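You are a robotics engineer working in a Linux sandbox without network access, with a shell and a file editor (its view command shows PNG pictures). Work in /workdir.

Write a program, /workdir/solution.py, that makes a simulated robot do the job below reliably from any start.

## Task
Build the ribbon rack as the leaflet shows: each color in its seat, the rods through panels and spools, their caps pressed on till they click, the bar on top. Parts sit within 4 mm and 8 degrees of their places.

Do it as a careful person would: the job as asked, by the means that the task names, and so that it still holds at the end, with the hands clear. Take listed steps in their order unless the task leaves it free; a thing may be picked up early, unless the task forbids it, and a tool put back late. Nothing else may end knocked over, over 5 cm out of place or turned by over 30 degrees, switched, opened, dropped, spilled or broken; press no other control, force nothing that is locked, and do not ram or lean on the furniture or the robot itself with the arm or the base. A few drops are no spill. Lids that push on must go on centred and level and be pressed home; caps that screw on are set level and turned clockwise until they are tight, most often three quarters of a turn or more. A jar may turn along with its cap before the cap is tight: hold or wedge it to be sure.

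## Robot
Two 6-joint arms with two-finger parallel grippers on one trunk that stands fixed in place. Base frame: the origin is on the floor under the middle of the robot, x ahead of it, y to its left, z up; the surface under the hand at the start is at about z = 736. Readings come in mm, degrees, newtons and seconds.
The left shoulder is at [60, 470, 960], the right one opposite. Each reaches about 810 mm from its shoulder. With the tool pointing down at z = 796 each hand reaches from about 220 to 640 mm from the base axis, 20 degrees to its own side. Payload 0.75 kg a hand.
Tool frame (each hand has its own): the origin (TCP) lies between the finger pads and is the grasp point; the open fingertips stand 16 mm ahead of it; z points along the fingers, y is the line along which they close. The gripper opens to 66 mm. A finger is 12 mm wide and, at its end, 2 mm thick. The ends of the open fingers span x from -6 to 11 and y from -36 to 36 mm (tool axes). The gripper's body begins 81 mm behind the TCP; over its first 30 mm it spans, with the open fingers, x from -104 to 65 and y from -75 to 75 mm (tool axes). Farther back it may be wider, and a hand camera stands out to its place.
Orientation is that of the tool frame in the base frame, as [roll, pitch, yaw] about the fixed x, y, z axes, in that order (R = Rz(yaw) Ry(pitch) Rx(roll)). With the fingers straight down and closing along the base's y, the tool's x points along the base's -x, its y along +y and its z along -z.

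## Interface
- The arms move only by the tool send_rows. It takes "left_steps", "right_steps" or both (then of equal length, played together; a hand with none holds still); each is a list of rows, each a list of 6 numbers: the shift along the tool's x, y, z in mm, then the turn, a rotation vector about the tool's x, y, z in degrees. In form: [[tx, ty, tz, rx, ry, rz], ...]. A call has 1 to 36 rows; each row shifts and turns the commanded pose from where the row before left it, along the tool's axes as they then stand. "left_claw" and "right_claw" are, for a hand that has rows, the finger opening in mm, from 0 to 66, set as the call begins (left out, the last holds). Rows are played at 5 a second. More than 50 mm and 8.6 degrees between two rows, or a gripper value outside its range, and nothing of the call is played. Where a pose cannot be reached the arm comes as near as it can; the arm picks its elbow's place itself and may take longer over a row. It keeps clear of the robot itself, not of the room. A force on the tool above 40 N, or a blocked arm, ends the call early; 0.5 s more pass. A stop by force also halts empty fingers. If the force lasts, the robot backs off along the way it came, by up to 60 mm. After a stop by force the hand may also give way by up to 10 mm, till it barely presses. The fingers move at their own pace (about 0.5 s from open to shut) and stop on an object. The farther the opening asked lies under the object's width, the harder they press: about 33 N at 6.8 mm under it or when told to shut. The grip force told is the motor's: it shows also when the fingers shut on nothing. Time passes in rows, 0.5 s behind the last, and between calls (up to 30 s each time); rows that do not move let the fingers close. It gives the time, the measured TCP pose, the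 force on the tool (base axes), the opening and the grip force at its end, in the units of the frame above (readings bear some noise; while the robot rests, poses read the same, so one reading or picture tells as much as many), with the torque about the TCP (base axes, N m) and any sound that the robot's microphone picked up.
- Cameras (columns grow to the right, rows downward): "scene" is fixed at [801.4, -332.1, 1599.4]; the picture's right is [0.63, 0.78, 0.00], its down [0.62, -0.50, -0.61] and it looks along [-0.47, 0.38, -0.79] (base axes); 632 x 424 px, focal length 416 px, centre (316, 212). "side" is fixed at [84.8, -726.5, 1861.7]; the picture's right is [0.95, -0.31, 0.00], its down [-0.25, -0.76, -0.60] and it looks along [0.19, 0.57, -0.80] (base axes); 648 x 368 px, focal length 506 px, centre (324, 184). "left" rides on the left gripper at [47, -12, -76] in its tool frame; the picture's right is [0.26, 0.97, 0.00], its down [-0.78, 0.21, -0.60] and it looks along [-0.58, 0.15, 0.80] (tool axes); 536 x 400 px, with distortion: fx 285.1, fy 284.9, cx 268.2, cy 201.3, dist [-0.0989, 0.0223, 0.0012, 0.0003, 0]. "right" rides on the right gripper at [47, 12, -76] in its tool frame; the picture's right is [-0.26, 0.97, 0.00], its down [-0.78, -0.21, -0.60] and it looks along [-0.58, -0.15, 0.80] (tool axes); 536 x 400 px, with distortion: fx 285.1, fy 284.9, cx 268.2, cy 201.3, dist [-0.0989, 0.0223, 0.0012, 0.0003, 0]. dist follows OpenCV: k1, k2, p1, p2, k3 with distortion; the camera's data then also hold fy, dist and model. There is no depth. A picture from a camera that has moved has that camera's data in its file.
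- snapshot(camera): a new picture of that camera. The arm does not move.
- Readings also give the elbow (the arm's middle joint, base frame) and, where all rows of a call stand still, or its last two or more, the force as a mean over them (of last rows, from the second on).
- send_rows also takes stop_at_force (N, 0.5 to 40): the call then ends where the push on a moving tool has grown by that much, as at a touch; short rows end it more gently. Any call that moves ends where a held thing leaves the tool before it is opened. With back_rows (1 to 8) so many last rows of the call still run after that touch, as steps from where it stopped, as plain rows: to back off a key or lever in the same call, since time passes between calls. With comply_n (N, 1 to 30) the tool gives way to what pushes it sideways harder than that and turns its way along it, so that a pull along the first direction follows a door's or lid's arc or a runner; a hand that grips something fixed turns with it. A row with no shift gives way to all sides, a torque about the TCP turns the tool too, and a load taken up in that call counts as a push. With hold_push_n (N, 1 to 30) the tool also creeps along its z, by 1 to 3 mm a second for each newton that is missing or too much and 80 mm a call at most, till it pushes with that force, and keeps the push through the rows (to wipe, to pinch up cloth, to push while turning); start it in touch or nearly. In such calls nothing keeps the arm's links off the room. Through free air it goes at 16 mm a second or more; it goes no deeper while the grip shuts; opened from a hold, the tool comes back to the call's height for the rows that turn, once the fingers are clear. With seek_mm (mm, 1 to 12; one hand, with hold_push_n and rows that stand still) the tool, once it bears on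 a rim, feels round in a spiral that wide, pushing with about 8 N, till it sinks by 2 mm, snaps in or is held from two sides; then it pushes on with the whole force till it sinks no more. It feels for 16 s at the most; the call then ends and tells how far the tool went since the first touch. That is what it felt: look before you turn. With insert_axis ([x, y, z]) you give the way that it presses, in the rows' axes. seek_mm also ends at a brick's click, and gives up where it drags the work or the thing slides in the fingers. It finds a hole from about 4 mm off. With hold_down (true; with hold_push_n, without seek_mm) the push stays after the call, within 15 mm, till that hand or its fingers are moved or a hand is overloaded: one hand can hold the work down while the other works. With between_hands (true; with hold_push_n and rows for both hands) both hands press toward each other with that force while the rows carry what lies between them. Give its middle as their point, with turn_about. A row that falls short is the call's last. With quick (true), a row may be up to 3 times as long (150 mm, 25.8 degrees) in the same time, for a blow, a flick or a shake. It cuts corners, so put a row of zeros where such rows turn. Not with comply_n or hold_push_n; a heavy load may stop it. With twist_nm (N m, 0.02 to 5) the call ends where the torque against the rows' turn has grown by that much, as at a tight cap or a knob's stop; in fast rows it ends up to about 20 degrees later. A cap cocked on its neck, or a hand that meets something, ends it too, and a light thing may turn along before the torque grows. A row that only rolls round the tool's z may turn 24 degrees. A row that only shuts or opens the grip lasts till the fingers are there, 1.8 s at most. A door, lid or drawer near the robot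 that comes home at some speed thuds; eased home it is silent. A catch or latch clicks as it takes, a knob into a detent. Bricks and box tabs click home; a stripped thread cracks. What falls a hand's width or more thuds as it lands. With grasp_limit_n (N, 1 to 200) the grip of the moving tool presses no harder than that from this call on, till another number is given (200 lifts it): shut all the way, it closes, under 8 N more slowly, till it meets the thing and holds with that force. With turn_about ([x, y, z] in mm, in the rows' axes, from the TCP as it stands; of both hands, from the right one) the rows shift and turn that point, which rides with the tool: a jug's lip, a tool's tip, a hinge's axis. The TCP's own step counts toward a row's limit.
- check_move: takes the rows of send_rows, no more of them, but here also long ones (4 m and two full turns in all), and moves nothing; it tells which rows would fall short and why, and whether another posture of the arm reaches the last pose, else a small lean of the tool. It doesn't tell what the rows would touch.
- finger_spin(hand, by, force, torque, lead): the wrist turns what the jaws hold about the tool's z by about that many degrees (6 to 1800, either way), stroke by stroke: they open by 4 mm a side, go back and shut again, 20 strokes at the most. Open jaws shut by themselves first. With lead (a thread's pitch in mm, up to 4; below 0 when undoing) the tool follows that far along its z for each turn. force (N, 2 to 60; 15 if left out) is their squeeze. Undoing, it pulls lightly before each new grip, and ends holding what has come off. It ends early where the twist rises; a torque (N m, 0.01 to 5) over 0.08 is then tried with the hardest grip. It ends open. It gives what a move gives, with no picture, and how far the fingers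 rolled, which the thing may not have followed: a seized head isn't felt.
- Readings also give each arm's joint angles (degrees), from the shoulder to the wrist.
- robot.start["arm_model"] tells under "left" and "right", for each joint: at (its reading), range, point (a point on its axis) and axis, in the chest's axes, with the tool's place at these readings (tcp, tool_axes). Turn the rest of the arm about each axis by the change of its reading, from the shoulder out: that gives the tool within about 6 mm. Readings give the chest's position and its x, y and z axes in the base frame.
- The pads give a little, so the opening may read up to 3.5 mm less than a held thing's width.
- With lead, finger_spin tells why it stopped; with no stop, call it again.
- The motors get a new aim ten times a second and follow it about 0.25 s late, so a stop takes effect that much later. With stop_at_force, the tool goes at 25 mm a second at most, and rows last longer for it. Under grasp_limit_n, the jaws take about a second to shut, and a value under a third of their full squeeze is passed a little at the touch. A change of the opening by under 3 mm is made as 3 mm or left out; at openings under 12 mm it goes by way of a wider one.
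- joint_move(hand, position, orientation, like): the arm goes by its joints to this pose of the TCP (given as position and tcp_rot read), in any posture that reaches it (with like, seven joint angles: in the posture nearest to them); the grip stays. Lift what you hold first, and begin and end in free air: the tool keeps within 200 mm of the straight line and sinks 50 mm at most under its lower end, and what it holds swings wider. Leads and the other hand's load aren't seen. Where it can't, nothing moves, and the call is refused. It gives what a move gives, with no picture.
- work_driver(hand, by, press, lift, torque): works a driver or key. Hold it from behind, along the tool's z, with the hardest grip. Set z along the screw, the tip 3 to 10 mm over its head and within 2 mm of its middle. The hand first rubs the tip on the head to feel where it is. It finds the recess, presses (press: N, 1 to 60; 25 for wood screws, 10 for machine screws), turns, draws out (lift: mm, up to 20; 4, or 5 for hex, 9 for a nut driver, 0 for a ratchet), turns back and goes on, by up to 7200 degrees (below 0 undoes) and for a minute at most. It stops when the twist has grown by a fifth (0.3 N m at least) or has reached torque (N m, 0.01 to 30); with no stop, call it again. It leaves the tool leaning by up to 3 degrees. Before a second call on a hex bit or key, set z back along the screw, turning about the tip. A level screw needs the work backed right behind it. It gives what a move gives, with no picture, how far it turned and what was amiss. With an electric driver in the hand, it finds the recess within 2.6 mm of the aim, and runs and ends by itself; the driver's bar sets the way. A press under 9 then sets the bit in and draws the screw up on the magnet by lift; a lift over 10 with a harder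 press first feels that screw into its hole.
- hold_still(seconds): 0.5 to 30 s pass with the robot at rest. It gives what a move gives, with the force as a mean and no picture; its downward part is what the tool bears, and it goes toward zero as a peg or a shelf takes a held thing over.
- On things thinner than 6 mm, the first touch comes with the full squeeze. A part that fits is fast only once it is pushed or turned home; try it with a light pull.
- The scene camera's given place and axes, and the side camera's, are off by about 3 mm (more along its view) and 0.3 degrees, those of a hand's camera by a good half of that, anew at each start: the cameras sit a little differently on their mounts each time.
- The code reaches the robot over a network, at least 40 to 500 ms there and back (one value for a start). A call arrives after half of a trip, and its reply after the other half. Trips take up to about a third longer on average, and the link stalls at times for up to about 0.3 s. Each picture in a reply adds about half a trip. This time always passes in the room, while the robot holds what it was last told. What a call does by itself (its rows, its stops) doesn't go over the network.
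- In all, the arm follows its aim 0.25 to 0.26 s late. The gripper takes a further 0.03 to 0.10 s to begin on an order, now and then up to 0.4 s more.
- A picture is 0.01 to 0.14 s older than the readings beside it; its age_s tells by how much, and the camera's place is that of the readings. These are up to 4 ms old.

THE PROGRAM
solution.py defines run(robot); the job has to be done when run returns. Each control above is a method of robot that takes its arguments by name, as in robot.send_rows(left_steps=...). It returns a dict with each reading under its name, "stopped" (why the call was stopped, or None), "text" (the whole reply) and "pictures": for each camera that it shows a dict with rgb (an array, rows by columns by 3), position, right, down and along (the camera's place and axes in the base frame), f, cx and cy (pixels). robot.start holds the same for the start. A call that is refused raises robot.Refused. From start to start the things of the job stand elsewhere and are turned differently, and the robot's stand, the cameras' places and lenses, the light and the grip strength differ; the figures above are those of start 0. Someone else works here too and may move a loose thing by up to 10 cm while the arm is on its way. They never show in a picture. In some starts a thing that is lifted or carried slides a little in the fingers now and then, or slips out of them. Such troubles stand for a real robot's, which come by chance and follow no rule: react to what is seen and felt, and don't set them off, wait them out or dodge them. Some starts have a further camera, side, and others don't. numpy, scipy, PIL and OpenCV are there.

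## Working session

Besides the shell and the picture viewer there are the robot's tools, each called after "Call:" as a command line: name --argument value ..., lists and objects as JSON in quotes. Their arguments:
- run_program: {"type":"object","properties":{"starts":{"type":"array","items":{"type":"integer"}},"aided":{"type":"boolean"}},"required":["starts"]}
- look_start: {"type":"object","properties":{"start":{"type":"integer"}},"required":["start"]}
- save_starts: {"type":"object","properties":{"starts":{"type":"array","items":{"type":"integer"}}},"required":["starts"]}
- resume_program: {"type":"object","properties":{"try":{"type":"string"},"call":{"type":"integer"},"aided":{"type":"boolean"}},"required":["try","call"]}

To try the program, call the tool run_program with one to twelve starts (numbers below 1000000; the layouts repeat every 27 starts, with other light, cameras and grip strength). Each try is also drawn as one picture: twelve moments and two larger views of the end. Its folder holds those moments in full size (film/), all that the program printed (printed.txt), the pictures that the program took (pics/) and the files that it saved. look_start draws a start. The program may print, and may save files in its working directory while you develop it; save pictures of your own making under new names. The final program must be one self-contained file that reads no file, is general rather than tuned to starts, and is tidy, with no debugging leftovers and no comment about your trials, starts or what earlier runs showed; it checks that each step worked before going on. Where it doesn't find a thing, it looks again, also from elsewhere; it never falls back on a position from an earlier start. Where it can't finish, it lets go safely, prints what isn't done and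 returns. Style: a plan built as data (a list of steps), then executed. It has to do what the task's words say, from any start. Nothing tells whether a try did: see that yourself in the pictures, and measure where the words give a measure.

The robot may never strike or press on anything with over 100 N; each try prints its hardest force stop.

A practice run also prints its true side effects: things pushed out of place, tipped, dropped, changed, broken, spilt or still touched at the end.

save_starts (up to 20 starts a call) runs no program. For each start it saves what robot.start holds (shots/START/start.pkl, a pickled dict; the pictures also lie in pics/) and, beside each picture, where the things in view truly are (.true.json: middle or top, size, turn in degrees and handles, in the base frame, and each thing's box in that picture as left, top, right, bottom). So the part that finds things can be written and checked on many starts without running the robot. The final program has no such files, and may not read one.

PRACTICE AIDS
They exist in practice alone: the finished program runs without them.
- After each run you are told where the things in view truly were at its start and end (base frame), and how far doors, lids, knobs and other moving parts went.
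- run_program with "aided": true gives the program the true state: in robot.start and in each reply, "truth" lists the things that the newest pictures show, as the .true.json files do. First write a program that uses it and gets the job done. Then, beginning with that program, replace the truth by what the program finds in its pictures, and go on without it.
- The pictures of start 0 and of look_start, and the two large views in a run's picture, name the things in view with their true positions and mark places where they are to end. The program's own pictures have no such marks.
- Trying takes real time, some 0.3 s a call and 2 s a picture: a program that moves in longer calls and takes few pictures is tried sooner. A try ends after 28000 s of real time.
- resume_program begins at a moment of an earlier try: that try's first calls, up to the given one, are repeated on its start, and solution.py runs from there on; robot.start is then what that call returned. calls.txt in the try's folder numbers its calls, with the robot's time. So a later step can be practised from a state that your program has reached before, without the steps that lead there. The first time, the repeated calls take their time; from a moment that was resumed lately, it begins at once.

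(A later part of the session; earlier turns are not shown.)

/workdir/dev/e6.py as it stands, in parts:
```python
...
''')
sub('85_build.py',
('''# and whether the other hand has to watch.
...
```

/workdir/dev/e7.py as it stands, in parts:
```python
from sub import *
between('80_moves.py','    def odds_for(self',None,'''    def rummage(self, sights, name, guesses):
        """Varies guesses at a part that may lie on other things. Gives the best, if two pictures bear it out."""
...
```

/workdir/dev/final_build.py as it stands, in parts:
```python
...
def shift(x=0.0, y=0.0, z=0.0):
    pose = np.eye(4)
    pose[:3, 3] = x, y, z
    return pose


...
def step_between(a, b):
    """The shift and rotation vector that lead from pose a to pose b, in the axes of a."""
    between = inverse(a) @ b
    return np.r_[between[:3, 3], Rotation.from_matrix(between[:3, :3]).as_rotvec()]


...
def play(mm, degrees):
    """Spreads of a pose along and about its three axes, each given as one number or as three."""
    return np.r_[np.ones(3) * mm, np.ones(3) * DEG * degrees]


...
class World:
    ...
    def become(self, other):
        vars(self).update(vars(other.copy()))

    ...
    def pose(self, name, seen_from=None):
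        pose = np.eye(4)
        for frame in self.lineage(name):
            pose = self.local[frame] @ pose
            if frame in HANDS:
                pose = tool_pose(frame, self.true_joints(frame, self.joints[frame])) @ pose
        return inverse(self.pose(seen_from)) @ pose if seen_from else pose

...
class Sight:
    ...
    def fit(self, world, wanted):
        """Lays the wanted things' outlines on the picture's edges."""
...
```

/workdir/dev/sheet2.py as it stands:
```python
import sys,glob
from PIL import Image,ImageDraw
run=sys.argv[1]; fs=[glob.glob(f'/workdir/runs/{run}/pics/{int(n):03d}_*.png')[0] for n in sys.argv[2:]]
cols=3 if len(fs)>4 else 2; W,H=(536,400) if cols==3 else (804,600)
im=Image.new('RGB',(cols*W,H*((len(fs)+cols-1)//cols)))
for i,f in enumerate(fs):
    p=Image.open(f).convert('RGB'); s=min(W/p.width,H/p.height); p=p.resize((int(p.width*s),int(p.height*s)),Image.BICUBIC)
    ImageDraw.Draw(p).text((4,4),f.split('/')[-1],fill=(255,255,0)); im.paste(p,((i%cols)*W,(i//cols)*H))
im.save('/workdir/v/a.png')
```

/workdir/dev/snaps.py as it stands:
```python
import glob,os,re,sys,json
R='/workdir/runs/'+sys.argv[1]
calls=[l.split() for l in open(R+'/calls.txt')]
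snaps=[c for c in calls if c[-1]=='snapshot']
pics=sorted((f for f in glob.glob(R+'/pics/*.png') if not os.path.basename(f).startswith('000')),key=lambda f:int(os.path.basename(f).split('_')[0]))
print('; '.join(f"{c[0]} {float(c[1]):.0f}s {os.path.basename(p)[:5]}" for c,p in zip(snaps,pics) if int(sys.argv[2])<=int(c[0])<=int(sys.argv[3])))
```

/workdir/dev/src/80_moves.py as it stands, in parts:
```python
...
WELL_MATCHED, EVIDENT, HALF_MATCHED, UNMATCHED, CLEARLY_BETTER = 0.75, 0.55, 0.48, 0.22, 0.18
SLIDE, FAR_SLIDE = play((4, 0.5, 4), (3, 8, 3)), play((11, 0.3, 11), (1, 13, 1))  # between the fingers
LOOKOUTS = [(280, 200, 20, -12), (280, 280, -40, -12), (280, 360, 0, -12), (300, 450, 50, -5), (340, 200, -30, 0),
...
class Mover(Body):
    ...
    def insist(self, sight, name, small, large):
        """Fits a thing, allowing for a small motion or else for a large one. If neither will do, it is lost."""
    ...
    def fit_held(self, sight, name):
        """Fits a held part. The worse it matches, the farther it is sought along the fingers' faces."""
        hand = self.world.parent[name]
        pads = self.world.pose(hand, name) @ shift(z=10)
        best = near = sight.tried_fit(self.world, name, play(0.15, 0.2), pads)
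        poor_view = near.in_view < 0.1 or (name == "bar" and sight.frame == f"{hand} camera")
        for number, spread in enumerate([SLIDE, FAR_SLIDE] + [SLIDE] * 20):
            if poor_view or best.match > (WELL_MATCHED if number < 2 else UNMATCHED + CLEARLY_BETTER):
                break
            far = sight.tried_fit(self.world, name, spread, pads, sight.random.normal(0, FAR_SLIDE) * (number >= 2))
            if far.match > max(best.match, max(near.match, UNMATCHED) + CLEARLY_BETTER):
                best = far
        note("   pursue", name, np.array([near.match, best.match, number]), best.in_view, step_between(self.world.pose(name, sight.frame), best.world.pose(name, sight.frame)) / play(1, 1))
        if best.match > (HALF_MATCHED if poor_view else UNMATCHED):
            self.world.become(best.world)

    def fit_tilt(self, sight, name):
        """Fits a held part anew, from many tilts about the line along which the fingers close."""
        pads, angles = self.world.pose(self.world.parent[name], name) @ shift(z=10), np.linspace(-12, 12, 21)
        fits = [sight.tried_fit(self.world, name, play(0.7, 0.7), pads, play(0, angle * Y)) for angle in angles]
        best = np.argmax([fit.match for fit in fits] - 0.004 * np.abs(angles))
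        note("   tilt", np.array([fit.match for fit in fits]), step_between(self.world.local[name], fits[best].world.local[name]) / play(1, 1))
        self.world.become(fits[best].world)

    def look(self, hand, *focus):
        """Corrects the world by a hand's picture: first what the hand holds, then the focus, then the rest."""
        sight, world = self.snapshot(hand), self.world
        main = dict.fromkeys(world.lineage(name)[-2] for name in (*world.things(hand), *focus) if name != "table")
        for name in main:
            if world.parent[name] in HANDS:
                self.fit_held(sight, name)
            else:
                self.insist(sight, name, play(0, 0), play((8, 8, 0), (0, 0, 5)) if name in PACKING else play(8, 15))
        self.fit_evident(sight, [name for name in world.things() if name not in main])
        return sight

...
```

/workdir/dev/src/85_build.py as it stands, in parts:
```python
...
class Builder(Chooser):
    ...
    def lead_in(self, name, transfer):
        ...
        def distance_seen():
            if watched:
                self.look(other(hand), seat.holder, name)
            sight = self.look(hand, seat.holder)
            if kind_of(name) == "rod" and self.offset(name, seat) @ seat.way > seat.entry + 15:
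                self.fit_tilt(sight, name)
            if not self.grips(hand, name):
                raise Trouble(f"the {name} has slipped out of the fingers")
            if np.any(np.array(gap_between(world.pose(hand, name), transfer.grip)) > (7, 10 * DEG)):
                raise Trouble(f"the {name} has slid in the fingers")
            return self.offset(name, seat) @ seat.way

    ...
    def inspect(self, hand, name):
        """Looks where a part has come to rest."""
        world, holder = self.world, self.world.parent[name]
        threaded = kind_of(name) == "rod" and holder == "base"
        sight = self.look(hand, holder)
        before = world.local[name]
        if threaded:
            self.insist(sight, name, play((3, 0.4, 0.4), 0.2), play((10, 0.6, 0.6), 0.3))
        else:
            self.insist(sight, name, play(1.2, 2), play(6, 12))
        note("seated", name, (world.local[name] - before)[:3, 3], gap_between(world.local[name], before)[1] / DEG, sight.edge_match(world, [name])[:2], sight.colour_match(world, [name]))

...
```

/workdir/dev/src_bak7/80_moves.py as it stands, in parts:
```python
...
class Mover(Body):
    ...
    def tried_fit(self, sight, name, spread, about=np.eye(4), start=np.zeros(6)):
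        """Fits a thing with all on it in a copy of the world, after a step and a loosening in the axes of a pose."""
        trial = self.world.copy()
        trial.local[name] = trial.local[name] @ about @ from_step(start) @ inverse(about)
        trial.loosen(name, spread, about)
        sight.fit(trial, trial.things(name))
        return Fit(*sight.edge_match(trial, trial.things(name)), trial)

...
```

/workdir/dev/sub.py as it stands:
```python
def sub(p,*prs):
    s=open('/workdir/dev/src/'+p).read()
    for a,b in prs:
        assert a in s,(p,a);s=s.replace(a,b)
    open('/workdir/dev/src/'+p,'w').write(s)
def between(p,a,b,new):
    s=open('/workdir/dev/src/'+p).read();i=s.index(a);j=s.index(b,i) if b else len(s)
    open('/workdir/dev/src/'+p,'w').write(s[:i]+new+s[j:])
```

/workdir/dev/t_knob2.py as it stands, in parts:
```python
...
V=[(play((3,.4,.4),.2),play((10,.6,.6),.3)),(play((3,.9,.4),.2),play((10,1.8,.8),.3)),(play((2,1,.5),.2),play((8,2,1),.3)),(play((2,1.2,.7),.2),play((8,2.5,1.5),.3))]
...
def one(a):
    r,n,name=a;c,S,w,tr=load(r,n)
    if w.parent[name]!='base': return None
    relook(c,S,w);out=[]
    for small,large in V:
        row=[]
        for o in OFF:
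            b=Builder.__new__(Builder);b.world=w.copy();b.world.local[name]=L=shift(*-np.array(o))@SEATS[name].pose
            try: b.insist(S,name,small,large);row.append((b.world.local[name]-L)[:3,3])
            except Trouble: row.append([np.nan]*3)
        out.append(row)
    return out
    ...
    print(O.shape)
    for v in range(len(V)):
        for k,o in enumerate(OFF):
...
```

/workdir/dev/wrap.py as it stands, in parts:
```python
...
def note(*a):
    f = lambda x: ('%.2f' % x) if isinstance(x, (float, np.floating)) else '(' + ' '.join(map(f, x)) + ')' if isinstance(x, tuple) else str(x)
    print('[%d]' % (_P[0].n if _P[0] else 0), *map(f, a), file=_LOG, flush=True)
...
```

```bash
cd /workdir/dev; export OMP_NUM_THREADS=1 OPENBLAS_NUM_THREADS=1; PYTHONPATH=. python - <<'P'
from sub import *
between('80_moves.py','    def fit_tilt','    def look(self','''    def fit_sweep(self, sight, name, most, spread, about=np.eye(4)):
        """Fits a part anew from many poses, up to a step (in the axes of a pose) to either side."""
        shares = np.linspace(-1, 1, 21)
        fits = [sight.tried_fit(self.world, name, spread, about, share * most) for share in shares]
        best = np.argmax([fit.match for fit in fits] - 0.05 * np.abs(shares))
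        note("   sweep", np.array([fit.match for fit in fits]), step_between(self.world.local[name], fits[best].world.local[name]) / play(1, 1))
        self.world.become(fits[best].world)

''')
sub('85_build.py',("self.fit_tilt(sight, name)","self.fit_sweep(sight, name, play(0, 12 * Y), play(0.7, 0.7), world.pose(hand, name) @ PADS)"),
("            self.insist(sight, name, play((3, 0.4, 0.4), 0.2), play((10, 0.6, 0.6), 0.3))\n",
"            self.fit_sweep(sight, name, play(25 * X, 0), play((1.5, 1.4, 0.6), 0))\n            self.insist(sight, name, play(0, 0.2), play((4, 2, 1), 0.3))\n"))
sub('80_moves.py',("pads = self.world.pose(hand, name) @ shift(z=10)","pads = self.world.pose(hand, name) @ PADS"),
("SLIDE, FAR_SLIDE = play((4, 0.5, 4), (3, 8, 3)), play((11, 0.3, 11), (1, 13, 1))  # between the fingers","PADS = shift(z=10)  # where the fingers hold a part\nSLIDE, FAR_SLIDE = play((4, 0.5, 4), (3, 8, 3)), play((11, 0.3, 11), (1, 13, 1))  # between the pads"))
P
python - <<'P'
s=open('t_knob2.py').read()
s=s.replace("for small,large in V:","for small,large in V[:1]:").replace("range(len(V))","range(1)").replace("try: b.insist(S,name,small,large)","b.look=lambda *a:S\n            try: b.inspect('left',name)")
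open('t_knob2.py','w').write(s)
P
time python t_knob2.py > o1.txt; tail -8 o1.txt | cut -c1-200
```

```text
(93, 1, 7, 3)
0 (0, 0, 0) lost 0.00 seated 0.97 mean [-0.93  0.   -0.24] sd [0.76 0.52 0.13]
0 (0, 1.5, 0) lost 0.00 seated 0.97 mean [-0.9   1.37 -0.28] sd [0.75 0.56 0.13]
0 (0, -1.5, 0) lost 0.00 seated 0.95 mean [-1.   -1.36 -0.21] sd [0.81 0.56 0.14]
0 (0, 1, 0.8) lost 0.00 seated 0.97 mean [-0.23  0.87 -0.08] sd [0.74 0.55 0.13]
0 (-4, 0, 0) lost 0.00 seated 0.00 mean [-4.91  0.   -0.24] sd [0.82 0.52 0.11]
0 (-8, 0, 0) lost 0.00 seated 0.00 mean [-8.92  0.   -0.25] sd [0.76 0.51 0.16]
0 (-15, 0, 0) lost 0.00 seated 0.00 mean [-15.93   0.    -0.24] sd [0.76 0.52 0.13]
real	3m49.523s
user	7m13.724s
sys	0m4.063s
```

```bash
cd /workdir; python dev/snaps.py 052_start127 470 604
```

```text
473 1040s 524_r; 475 1043s 526_r; 478 1048s 529_r; 492 1082s 543_r; 494 1086s 545_r; 498 1094s 550_r; 501 1103s 553_l; 502 1104s 554_r; 504 1107s 556_l; 505 1108s 557_r; 511 1121s 563_l; 512 1122s 564_r; 515 1127s 567_l; 516 1128s 568_r; 518 1132s 570_l; 519 1133s 571_r; 525 1145s 578_l; 526 1146s 579_r; 532 1159s 585_l; 533 1160s 586_r; 536 1166s 589_l; 537 1168s 590_r; 542 1178s 595_l; 543 1179s 596_r; 549 1192s 602_l; 550 1193s 603_r; 560 1219s 614_l; 569 1241s 623_s; 570 1242s 624_s; 571 1242s 625_r; 572 1243s 626_l; 575 1272s 629_l; 577 1275s 631_l; 581 1284s 635_l; 584 1291s 638_r; 585 1292s 639_l; 587 1295s 641_r; 588 1296s 642_l; 594 1309s 649_r; 595 1310s 650_l; 597 1313s 652_r; 598 1314s 653_l; 602 1322s 657_l
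```

```bash
cd /workdir; python dev/sheet2.py 052_start127 556 563 567 570 578 585 589 602 614; grep -n "STEP 17" -A400 runs/048_start73/log.txt | grep -v pursue | cut -c1-175 | sed -n '1,42p'
```

```text
1:[492] STEP 17 set_in ['bar'] real 1279 t 939.10
2-[492] choice 4.10 right base [ 0.   0.  79.6] lean 40.00
3-[493]   mv l [ 300.2  440.4 1060.3] dq [-18.98 -58.42  26.65 -42.81  37.82  88.62] short [-0.16 -0.02  0.08  0.33 -0.01 -0.18] F [5.3, -1.5, 2.6] w 66.00
4-[494]   mv r [ 453.6 -271.8  814.2] dq [-24.82  -0.35  15.39  21.4   20.67 -31.96] short [ 0.29  0.19 -0.03  0.1  -0.06 -0.06] F [1.6, -0.2, 3.4] w 66.00
7-[496]   mv r [ 446.  -241.9  781.2] dq [ 4.07  4.35 -0.22  3.48 -4.58 -1.54] short [-0.14 -0.13  0.18  0.08 -0.09 -0.04] F [-4.8, -1.7, 3.3] w 30.00
9-[498]   mv r [ 443.4 -230.5  767.7] dq [ 1.46  1.84 -0.07  1.79 -1.93 -0.96] short [-0.18 -0.09  0.22  0.19 -0.03 -0.36] F [-4.5, -1.6, 3.3] w 30.00
10-[498]   align [0.77 0.17 0.84] [-0.77 -0.17  0.84]
11-[499] grasp bar 11.00 32.90
12-[500]   mv r [ 444.1 -230.3  812. ] dq [ 0.   -6.22  0.52 -3.17  3.47  5.53] short [-0.03 -0.02 -0.07  0.14 -0.01 -0.37] F [5.0, 1.1, -4.7] w 11.00
14-[501] in hand [-0.1  -0.3  -0.73  0.08 -0.11 -0.23]
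15-[502]   mv r [525.9  -8.2 910. ] dq [ 19.45  23.49 -66.61 -14.19  14.04  40.97] short [-0.05 -0.08  0.36  0.12 -0.3  -0.23] F [-12.4, -9.0, -1.5] w 11.00
16-[502] watch [ 75  35 160] 0.23
17-[503]   mv l [391.   55.3 965.4] dq [ 53.09  42.   -23.91 -31.76 -39.47  54.15] short [ 0.11 -0.24  0.44 -0.31 -0.13  0.25] F [-2.4, 6.2, -0.5] w 66.00
22-[506]   mv r [527.3  -7.1 874. ] dq [ 0.07  0.39  6.06  1.73 -5.79 -4.19] short [ 0.   -0.58  0.92  0.12 -0.2  -0.39] F [0.4, -0.6, 2.0] w 11.00
27-[509]   mv r [524.9  -7.7 869. ] dq [-0.03 -0.16  1.2   0.62 -0.47 -0.85] short [-0.    0.36 -0.89 -0.28  0.53  0.45] F [-1.2, -1.2, 2.2] w 11.00
28-[509]   align [0.07 0.7  0.77] [ 0.07 -0.66 -0.58]
29-[510]   mv r [527.1  -8.6 869. ] dq [-0.    0.37 -0.91 -0.28  0.55  0.46] short [ 0.12 -0.18  0.29  0.22 -0.08 -0.04] F [1.6, -0.1, 2.1] w 11.00
30-[510]   align [1.32 1.58 0.94] [ 1.32  1.49 -0.74]
31-[511]   mv r [525.5  -7.9 869.8] dq [ 0.12 -0.17  0.28  0.21 -0.07 -0.04] short [ 0.02  0.1  -0.15  0.02  0.01  0.06] F [0.8, -0.8, 3.0] w 11.00
32-[511]   align [0.41 0.16 0.17] [ 0.41 -0.13  0.11]
33-[512]   mv r [525.8  -6.4 857.8] dq [ 0.02  1.01  0.85  0.6  -1.48 -1.28] short [ 0.02  0.05  0.2  -0.41 -0.04  0.22] F [-2.3, -1.4, 3.8] w 11.00
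38-[514]  stage 8 [-1.64  0.48 10.88] [ 0.32  1.07 -0.75]
39-[515]   mv r [526.2  -3.5 856.4] dq [ 0.02  1.75 -1.83 -0.94  1.05  0.12] short [-0.03  0.4   0.57 -0.75 -0.13  0.12] F [-10.7, -8.4, 5.6] w 11.00
44-[517]  stage -0.50 [-3.39  1.18  9.81] [ 0.58  1.83 -0.29]
45-[517] CAUGHT bar 9.81 [-3.39  1.18  9.81] [-0.75  0.59  0.  ]
46-[518]   mv r [524.6  -5.7 864.8] dq [ 0.12  0.23 -2.96 -2.44  3.23  2.81] short [-0.06  0.01 -0.18 -0.23  0.13  0.21] F [-11.9, -8.9, 0.4] w 11.00
47-[519]   mv r [524.5  -5.7 854.9] dq [-0.06  0.14  1.44  0.2  -1.26 -0.94] short [-0.04 -0.25  0.22 -0.39  0.11 -0.04] F [3.0, 3.3, 2.5] w 11.00
52-[521]  stage 8 [-1.37  0.09  7.86] [-0.14  2.23 -0.41]
53-[522]   mv r [525.   -5.1 852.8] dq [ 0.44  1.2  -1.92 -2.51  1.18  1.36] short [ 0.1   0.32 -0.04 -0.82  0.23  0.46] F [-10.6, -9.2, 2.1] w 11.00
58-[524]  stage -0.50 [-1.5   1.05  5.68] [ 0.35  3.11 -0.76]
59-[524] CAUGHT bar 5.68 [-1.5   1.05  5.68] [-1.35  1.    0.  ]
60-[525]   mv r [524.3  -4.7 861.3] dq [ 0.62  2.74 -8.49 -4.05  6.27  4.57] short [ 0.03 -0.62  0.93 -0.34 -0.45  0.27] F [-11.5, -9.0, 0.5] w 11.00
61-[526]   mv r [523.6  -5.  854.7] dq [-0.07 -1.35  5.11  0.29 -3.33 -1.79] short [-0.07  0.32  0.37 -0.41 -0.14  0.01] F [13.3, 10.0, 0.9] w 11.00
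62-[527]   mv r [523.5  -5.4 852.8] dq [-0.21  0.43  0.16 -0.39  0.01 -0.07] short [-0.15  0.46 -0.31 -0.6   0.3   0.33] F [-6.9, -4.7, 3.7] w 11.00
63-[528]   mv r [523.7   0.6 853.4] dq [ 0.34  2.38 -4.13 -1.04  1.64  1.85] short [-0.13  0.    0.75 -0.43 -0.2   0.15] F [2.3, 2.2, 3.9] w 11.00
64-[529]   mv r [523.4  -1.9 853.2] dq [-0.38 -1.05  2.85 -0.19 -0.97 -0.67] short [-0.22  0.55 -0.39 -0.51  0.52  0.33] F [13.0, 9.3, 0.0] w 11.00
69-[531]  stage -0.50 [-4.46 -0.37  5.39] [ 0.25  2.69 -0.43]
70-[531] CAUGHT bar 5.39 [-4.46 -0.37  5.39] [-1.83  0.61  0.  ]
71-[532]   mv r [523.2  -4.9 860.7] dq [ 0.26  3.42 -9.61 -3.29  6.71  4.08] short [ 0.02  0.08 -0.54 -0.37  0.23  0.48] F [-6.9, -5.5, 0.6] w 11.00
72-[533]   mv r [523.3  -5.  856. ] dq [-0.07 -1.14  4.54  0.14 -3.1  -1.61] short [-0.04  0.75 -0.25 -0.35 -0.07  0.19] F [-2.8, -2.6, -0.3] w 11.00
73-[534]   mv r [523.2  -5.4 852.7] dq [-0.2   0.23  0.8  -0.23 -0.45 -0.22] short [-0.01  0.04  0.38 -0.94 -0.18  0.48] F [-10.8, -7.8, 4.2] w 11.00
74-[535]   mv r [523.6   0.2 853.2] dq [ 0.48  2.98 -5.5  -1.43  2.11  2.45] short [ 0.06 -0.53  1.61 -0.84 -0.65  0.05] F [4.3, 3.4, 5.3] w 11.00
```

View /workdir/v/a.png

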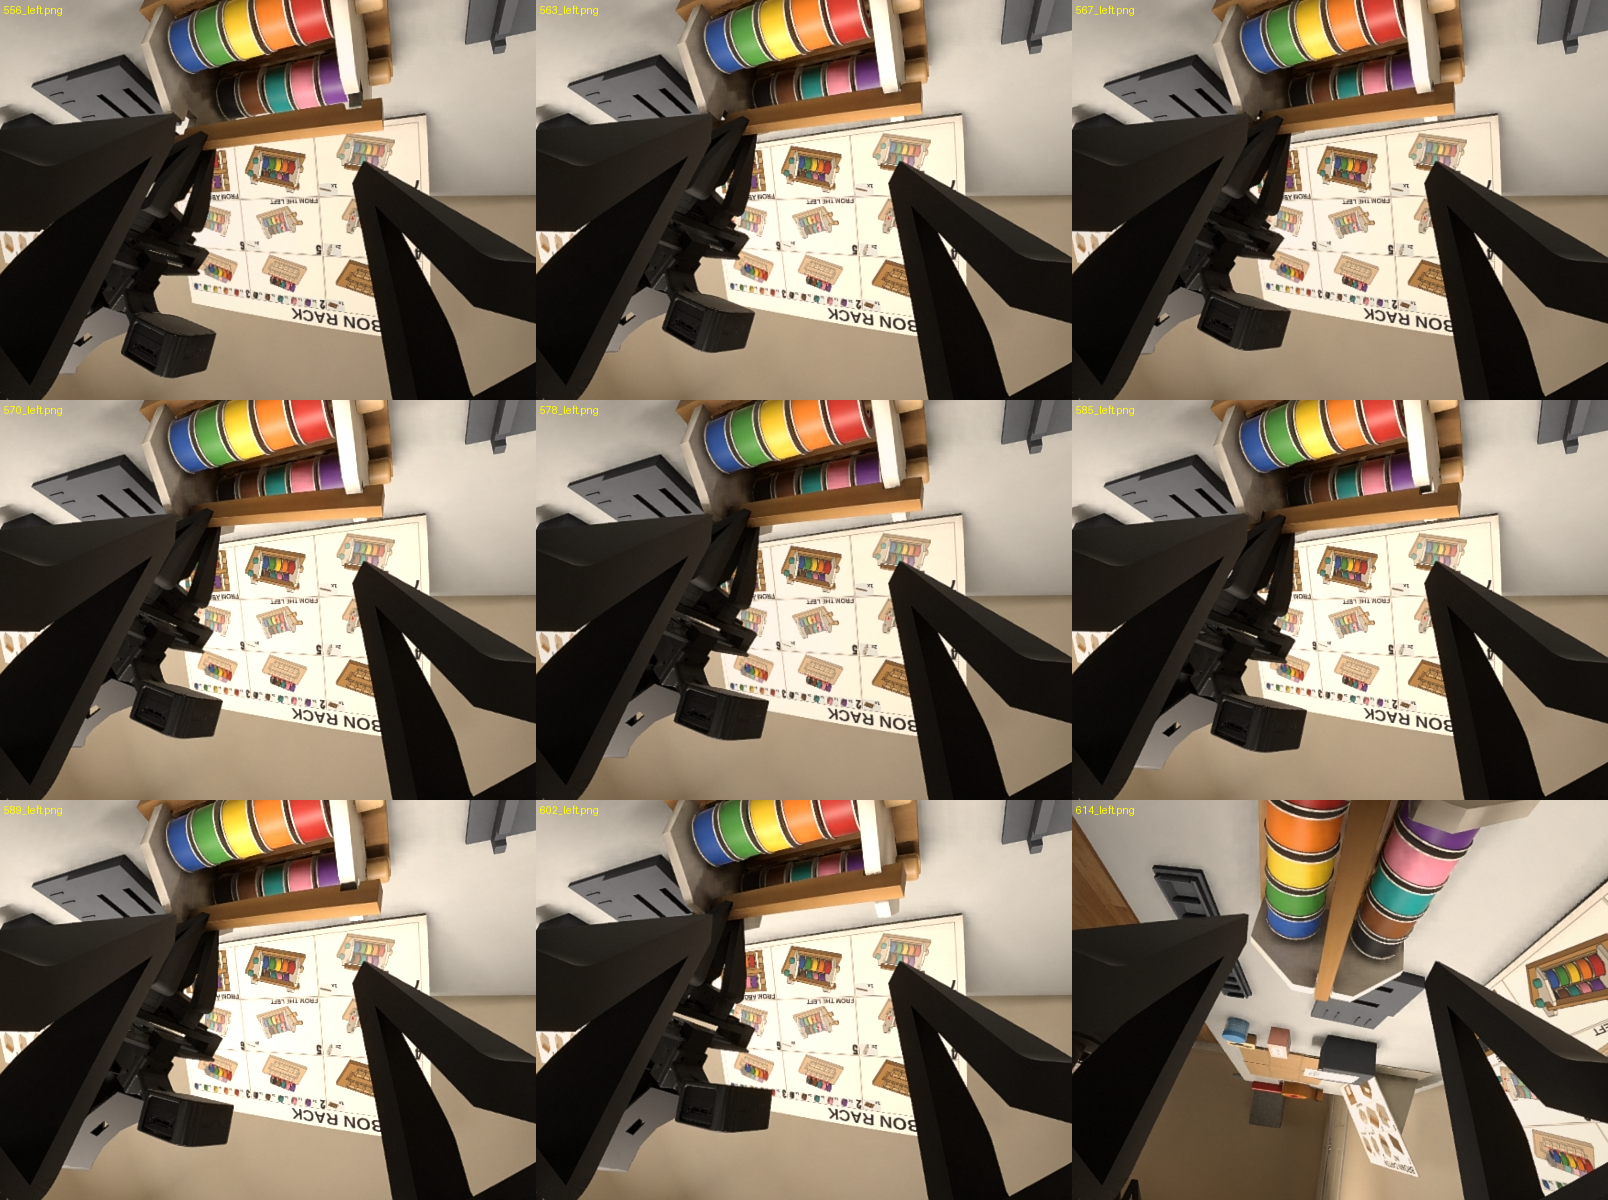

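```bash
cd /workdir/dev && ls src && wc -l src/* && cat final.sh && diff <(cat ../runs/052_start105/solution.py) ../solution.py && echo same
```

```text
00_head.py
10_solids.py
20_kit.py
30_picture.py
40_kin.py
50_world.py
60_sight.py
70_drive.py
72_reach.py
75_body.py
80_moves.py
82_choose.py
85_build.py
90_plan.py
    99 src/00_head.py
    75 src/10_solids.py
   133 src/20_kit.py
   182 src/30_picture.py
    55 src/40_kin.py
   176 src/50_world.py
   273 src/60_sight.py
    84 src/70_drive.py
   112 src/72_reach.py
    89 src/75_body.py
   245 src/80_moves.py
   185 src/82_choose.py
   347 src/85_build.py
    45 src/90_plan.py
  2100 total
#!/bin/bash
cd /workdir/dev; python - <<'P'
import glob,re
s=''.join(open(f).read() for f in sorted(glob.glob('src/*.py')))
s=s.replace('''                for hand in HANDS:
                    note("squeeze"''','''                    note("squeeze"''').replace("        before = world.local[name]\n","")
s=re.sub(r'(?m)^ *note\(.*\n','',s)
open('/workdir/dev/final_build.py','w').write(s.rstrip('\n')+'\n')
P
python -m py_compile final_build.py; awk 'length>120{print FILENAME": "FNR": "length": "$0}' final_build.py; grep -n "note(" final_build.py; python -m pyflakes final_build.py 2>&1 | head; wc final_build.py
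[ "$1" = go ] && cp final_build.py ../solution.py; true
same
```

```bash
cd /workdir/dev && cat src/82_choose.py
```

```text
# ---------------------------------------------------------------------------------------------------
# Choosing hands and grips

# A part's pose in a holder, the direction from which it goes in there, over what length it is guided, at which
# distances from home its way in is checked, which hands may bring it, and a cost for resting there loosely.
Seat = collections.namedtuple("Seat", "pose way entry stages holder hands risk", defaults=[(-0.5,), "base", HANDS, 0])
# The tool's pose on the part before the fingers shut (aim) and after (grip), and the part's pose in the holder.
Transfer = collections.namedtuple("Transfer", "cost hand aim grip seat goal")
MOST_LEAN, STOPOVER_COST, LET_GO = 72 * DEG, 2.5, 10.0
AWKWARD, HANDY, HANDY_SPOT, MEETING_POINT = 12.0, 3.2, (410, 110), (400, 0, 160)
BETWEEN_ROWS = [Seat(shift(x, 0, PLATE_TOP + TENON_LENGTH) @ turn(Z, 90 * DEG), Z, 45, (12, -1), risk=1.5)
                for x in (-25, 0, 25)]


class Chooser(Mover):
    """Finds out which hand can bring a part to its seat, and with which grip."""

    setbacks = 0  # in the step at hand; after one, other grips and stopovers get a chance

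    def way_of(self, seat):
        return self.world.pose(seat.holder)[:3, :3] @ seat.way

    def hold_costs(self, hand, name, tools, way_out, width, opening):
        """For each tool pose on a part: the cost of being there, and of leaving with the part or without it."""
        lean = np.arccos(np.clip(-tools[..., 2, 2], -1, 1))
        costs, upright = np.full(lean.shape, np.inf), lean < MOST_LEAN
        if upright.any():
            tools = tools[upright]
            passed = np.array([tools, tools @ shift(z=-25), tools @ shift(z=-HOVER), shift(*way_out) @ tools])
            strains = strain(hand, passed)
            effort = (lean[upright] / (60 * DEG)) ** 2 + strains[0] + 0.4 * strains.max(0)
            for poses, gap in zip([tools, *passed], (width - 3, opening, opening, WIDE_OPEN, width - 3)):
                fair = np.flatnonzero(np.isfinite(effort))
                room = self.room(hand, poses[fair], hand_balls(gap), (name, other(hand)))
                brushing = np.select([room > 0.5, room > -2], [0, 7 - 3 * room], np.inf)
                effort[fair] += (np.maximum(0, 4.5 - room) / 3) ** 2 + brushing
            costs[upright] = effort
        return costs

    def taking_costs(self, hand, name, handling):
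        """Tool poses on a part that lead to each of its grips (one column a grip), and what they cost."""
        turns = np.vstack(ROLLS[:, None] @ ENDS) if name == "bar" else handling.symmetries
        aims = turns[:, None] @ handling.grips
        tools = self.world.pose(name) @ aims
        return aims, self.hold_costs(hand, name, tools, LIFT * Z, handling.width, handling.opening)

    def best_hold(self, hands, name, handling):
        """Which of the hands takes hold of a part the most easily, and the tool's pose on the part."""
        aims, costs = map(np.array, zip(*(self.taking_costs(hand, name, handling) for hand in hands)))
        best = np.unravel_index(np.argmin(costs + handling.grip_costs), costs.shape)
        note("hold", costs[best], best)
        if np.isinf(costs[best]):
            raise Trouble(f"the {name} is out of reach")
        return hands[best[0]], aims[best]

    def putting_costs(self, hand, name, seat, grips, opening=None):
        """The cost of putting a part into a seat, for each of its symmetries and each of those grips."""
        handling = HANDLING[kind_of(name)]
        released = self.world.pose(seat.holder) @ shift(*max(0, seat.stages[-1]) * seat.way) @ seat.pose
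        tools = released @ handling.symmetries[:, None] @ grips
        way_out = self.way_of(seat) * (seat.entry + STAND_OFF)
        return (self.hold_costs(hand, name, tools, way_out, handling.width, opening or handling.width + LET_GO)
                + (0 if hand in seat.hands else np.inf))

    def is_free(self, name, place, margin):
        """Whether a thing would stay so far from all others in that place, its holder apart."""
        world, balls = self.world, part_balls(SHAPES[name], place.pose)
        others = [(SHAPES[thing], world.pose(thing)) for thing in world.things() if thing not in (name, place.holder)]
        return clearance(world.pose(place.holder)[None], balls, others, 0)[0] > margin

    def table_places(self, name, spots, headings, risk=0):
        """Places on the bare table where a thing fits."""
        for spot, angle in itertools.product(np.reshape(spots, (-1, 2)), headings):
            pose = shift(*spot) @ turn(Z, angle * DEG) @ RESTING[kind_of(name)][0]
            place = Seat(pose, Z, 20, (-2,), "table", risk=risk)
            if np.sum(self.bareness[spots_under(name, pose)] < 0) < 4 and self.is_free(name, place, 6):
                yield place

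    def stopovers(self, name):
        """Free places where a part can wait to be taken anew."""
        kind = kind_of(name)
        places = [seat for part, seat in SEATS.items() if kind_of(part) == kind and part != name and seat.way[2]]
        places += [Seat(pose, Z, TENON_LENGTH, holder=holder) for holder, parts in PACKING.items()
                   for part, pose in parts.items() if kind_of(part) == kind]
        if kind == "panel":
            places += BETWEEN_ROWS
        if kind in ("cap", "bar", "base"):
            places += self.table_places(name, grid((300, -120), (520, 150), 52), (-135, -90, -45), risk=3)
        return [place for place in places if self.world.lineage(place.holder) and self.is_free(name, place, 1)]

    def choose(self, name, seat):
        """The best transfer of a part to a seat; or to a stopover, if no one grip serves well at both ends."""
        handling, holder = HANDLING[kind_of(name)], self.world.parent[name]
        whims = functools.partial(np.random.default_rng(self.setbacks).uniform, 0, min(self.setbacks, 3) / 2)
        if holder in HANDS:
            grips, grip_costs = self.world.pose(holder, name)[None], 0
            here = {holder: (grips[None], np.zeros((1, 1)))}
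        else:
            grips, grip_costs = handling.grips, handling.grip_costs + whims(len(handling.grips))
            here = {hand: self.taking_costs(hand, name, handling) for hand in HANDS}

        def transfer(hand, place, onward=0):
            (aims, taking), putting = here[hand], self.putting_costs(hand, name, place, grips)
            costs = taking.min(0) + putting.min(0) + grip_costs + onward
            best = costs.argmin()
            return Transfer(costs[best], hand, aims[taking[:, best].argmin(), best], grips[best], place,
                            place.pose @ handling.symmetries[putting[:, best].argmin()])

        def by_grip(place, opening=None):
            return np.array([self.putting_costs(hand, name, place, handling.grips, opening).min(0) for hand in HANDS])

        choices, finish = [transfer(hand, seat) for hand in here], by_grip(seat)
        if min(choice.cost for choice in choices) > np.min(finish + handling.grip_costs) + STOPOVER_COST:
            places = self.stopovers(name)
            there = np.reshape([by_grip(place, handling.opening) for place in places], (-1, *finish.shape))
            tolls = STOPOVER_COST + whims(len(places)) + [place.risk for place in places]
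            for _ in range(3):
                onward = np.min(there + handling.grip_costs + finish, (1, 2)) + tolls
                finish = np.minimum(finish, np.min(there + onward[:, None, None], 0, initial=np.inf))
            choices += [transfer(hand, place, cost) for place, cost in zip(places, onward) if np.isfinite(cost)
                        for hand in here if np.isfinite(here[hand][1].min())]
            if holder in HANDS:  # a part that has turned in the fingers may have to be let go a little short
                choices += [transfer(holder, place._replace(stages=(gap,)), cost + 2 * gap)
                            for place, cost in zip(places, onward) for gap in (3, 6, 9, 13)]
        return min(choices, key=lambda choice: choice.cost)

    def choose_of_twins(self, name, seat):
        """Like choose, but the part trades names with its twin if that one is easier to get."""
        transfer, twin = self.choose(name, seat), name.replace("first", "second")
        if twin != name and self.world.parent[name] == self.world.parent.get(twin) != "base":
            rival = self.choose(twin, seat)
            if rival.cost < transfer.cost:
                self.world.swap(name, twin)
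                return rival
        return transfer

    def meeting(self, giver, name):
        """The tool's pose in which a hand holds a part out, and the pose on the part in which the other takes it."""
        handling, grip = HANDLING[kind_of(name)], self.world.pose(giver, name)
        aims = (handling.symmetries[:, None] @ handling.grips).reshape(-1, 4, 4)
        room = clearance(aims, hand_balls(WIDE_OPEN), [(HAND_BULK, grip)], -np.inf)
        angles = np.array(list(itertools.product(range(0, 360, 30), (30, 45, 60), range(0, 360, 45)))) * DEG
        offers = np.array([self.world.pose("table") @ shift(*MEETING_POINT) @ turn(Z, yaw) @ turn(Y, np.pi - lean)
                           @ turn(Z, roll) for yaw, lean, roll in angles])[:, None]
        costs = np.tile(handling.grip_costs, len(handling.symmetries)) + ((40 - room) / 15) ** 2
        for hand, tools in ((giver, offers), (other(giver), offers @ inverse(grip) @ aims)):
            from_own_side = tools[..., :3, 2] @ unit(SIDE[hand] * Y - Z)
            costs = costs + strain(hand, tools) + strain(hand, tools @ shift(z=-HOVER)) - 6 * from_own_side
        offer, aim = np.unravel_index(costs.argmin(), costs.shape)
        note("meeting", costs.min() + 12, room[aim], angles[offer] / DEG, aims[aim][:3, 2], aims[aim][:3, 3])
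        return offers[offer, 0], aims[aim]

    def imagined(self):
        """A copy to try things out on."""
        trial = copy.copy(self)
        trial.world = self.world.copy()
        return trial

    def awkwardness(self, pose):
        """How hard it would be to put in panels, rods and caps with the base in that pose on the table."""
        trial, cost = self.imagined(), 0
        trial.world.put("base", "table", pose, SEATED)
        for name, seat in SEATS.items():
            if kind_of(name) == "panel":
                cost += max(0, trial.choose_of_twins(name, seat).cost - AWKWARD)
            trial.world.put(name, "base", seat.pose, SEATED)
            if len(seat.hands) == 1 and np.isfinite(cost):
                handling = HANDLING[kind_of(name)]
                cost += np.min(trial.putting_costs(*seat.hands, name, seat, handling.grips) + handling.grip_costs)
        return cost

    def handy_place(self):
        """The free place for the base that is the easiest to bring it to and to work at, after its cost."""
        spots = sorted(grid((340, -150), (530, 290), 8).reshape(-1, 2),
                       key=lambda spot: np.linalg.norm((spot - HANDY_SPOT) / (2, 3)))
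        least, best = np.inf, None
        for place in itertools.islice(self.table_places("base", spots, (-98, -110, -86)), 70):
            cost = self.awkwardness(place.pose) + self.choose("base", place).cost
            if cost < least:
                least, best = cost, place
            if least < HANDY:
                break
        return least, best
```

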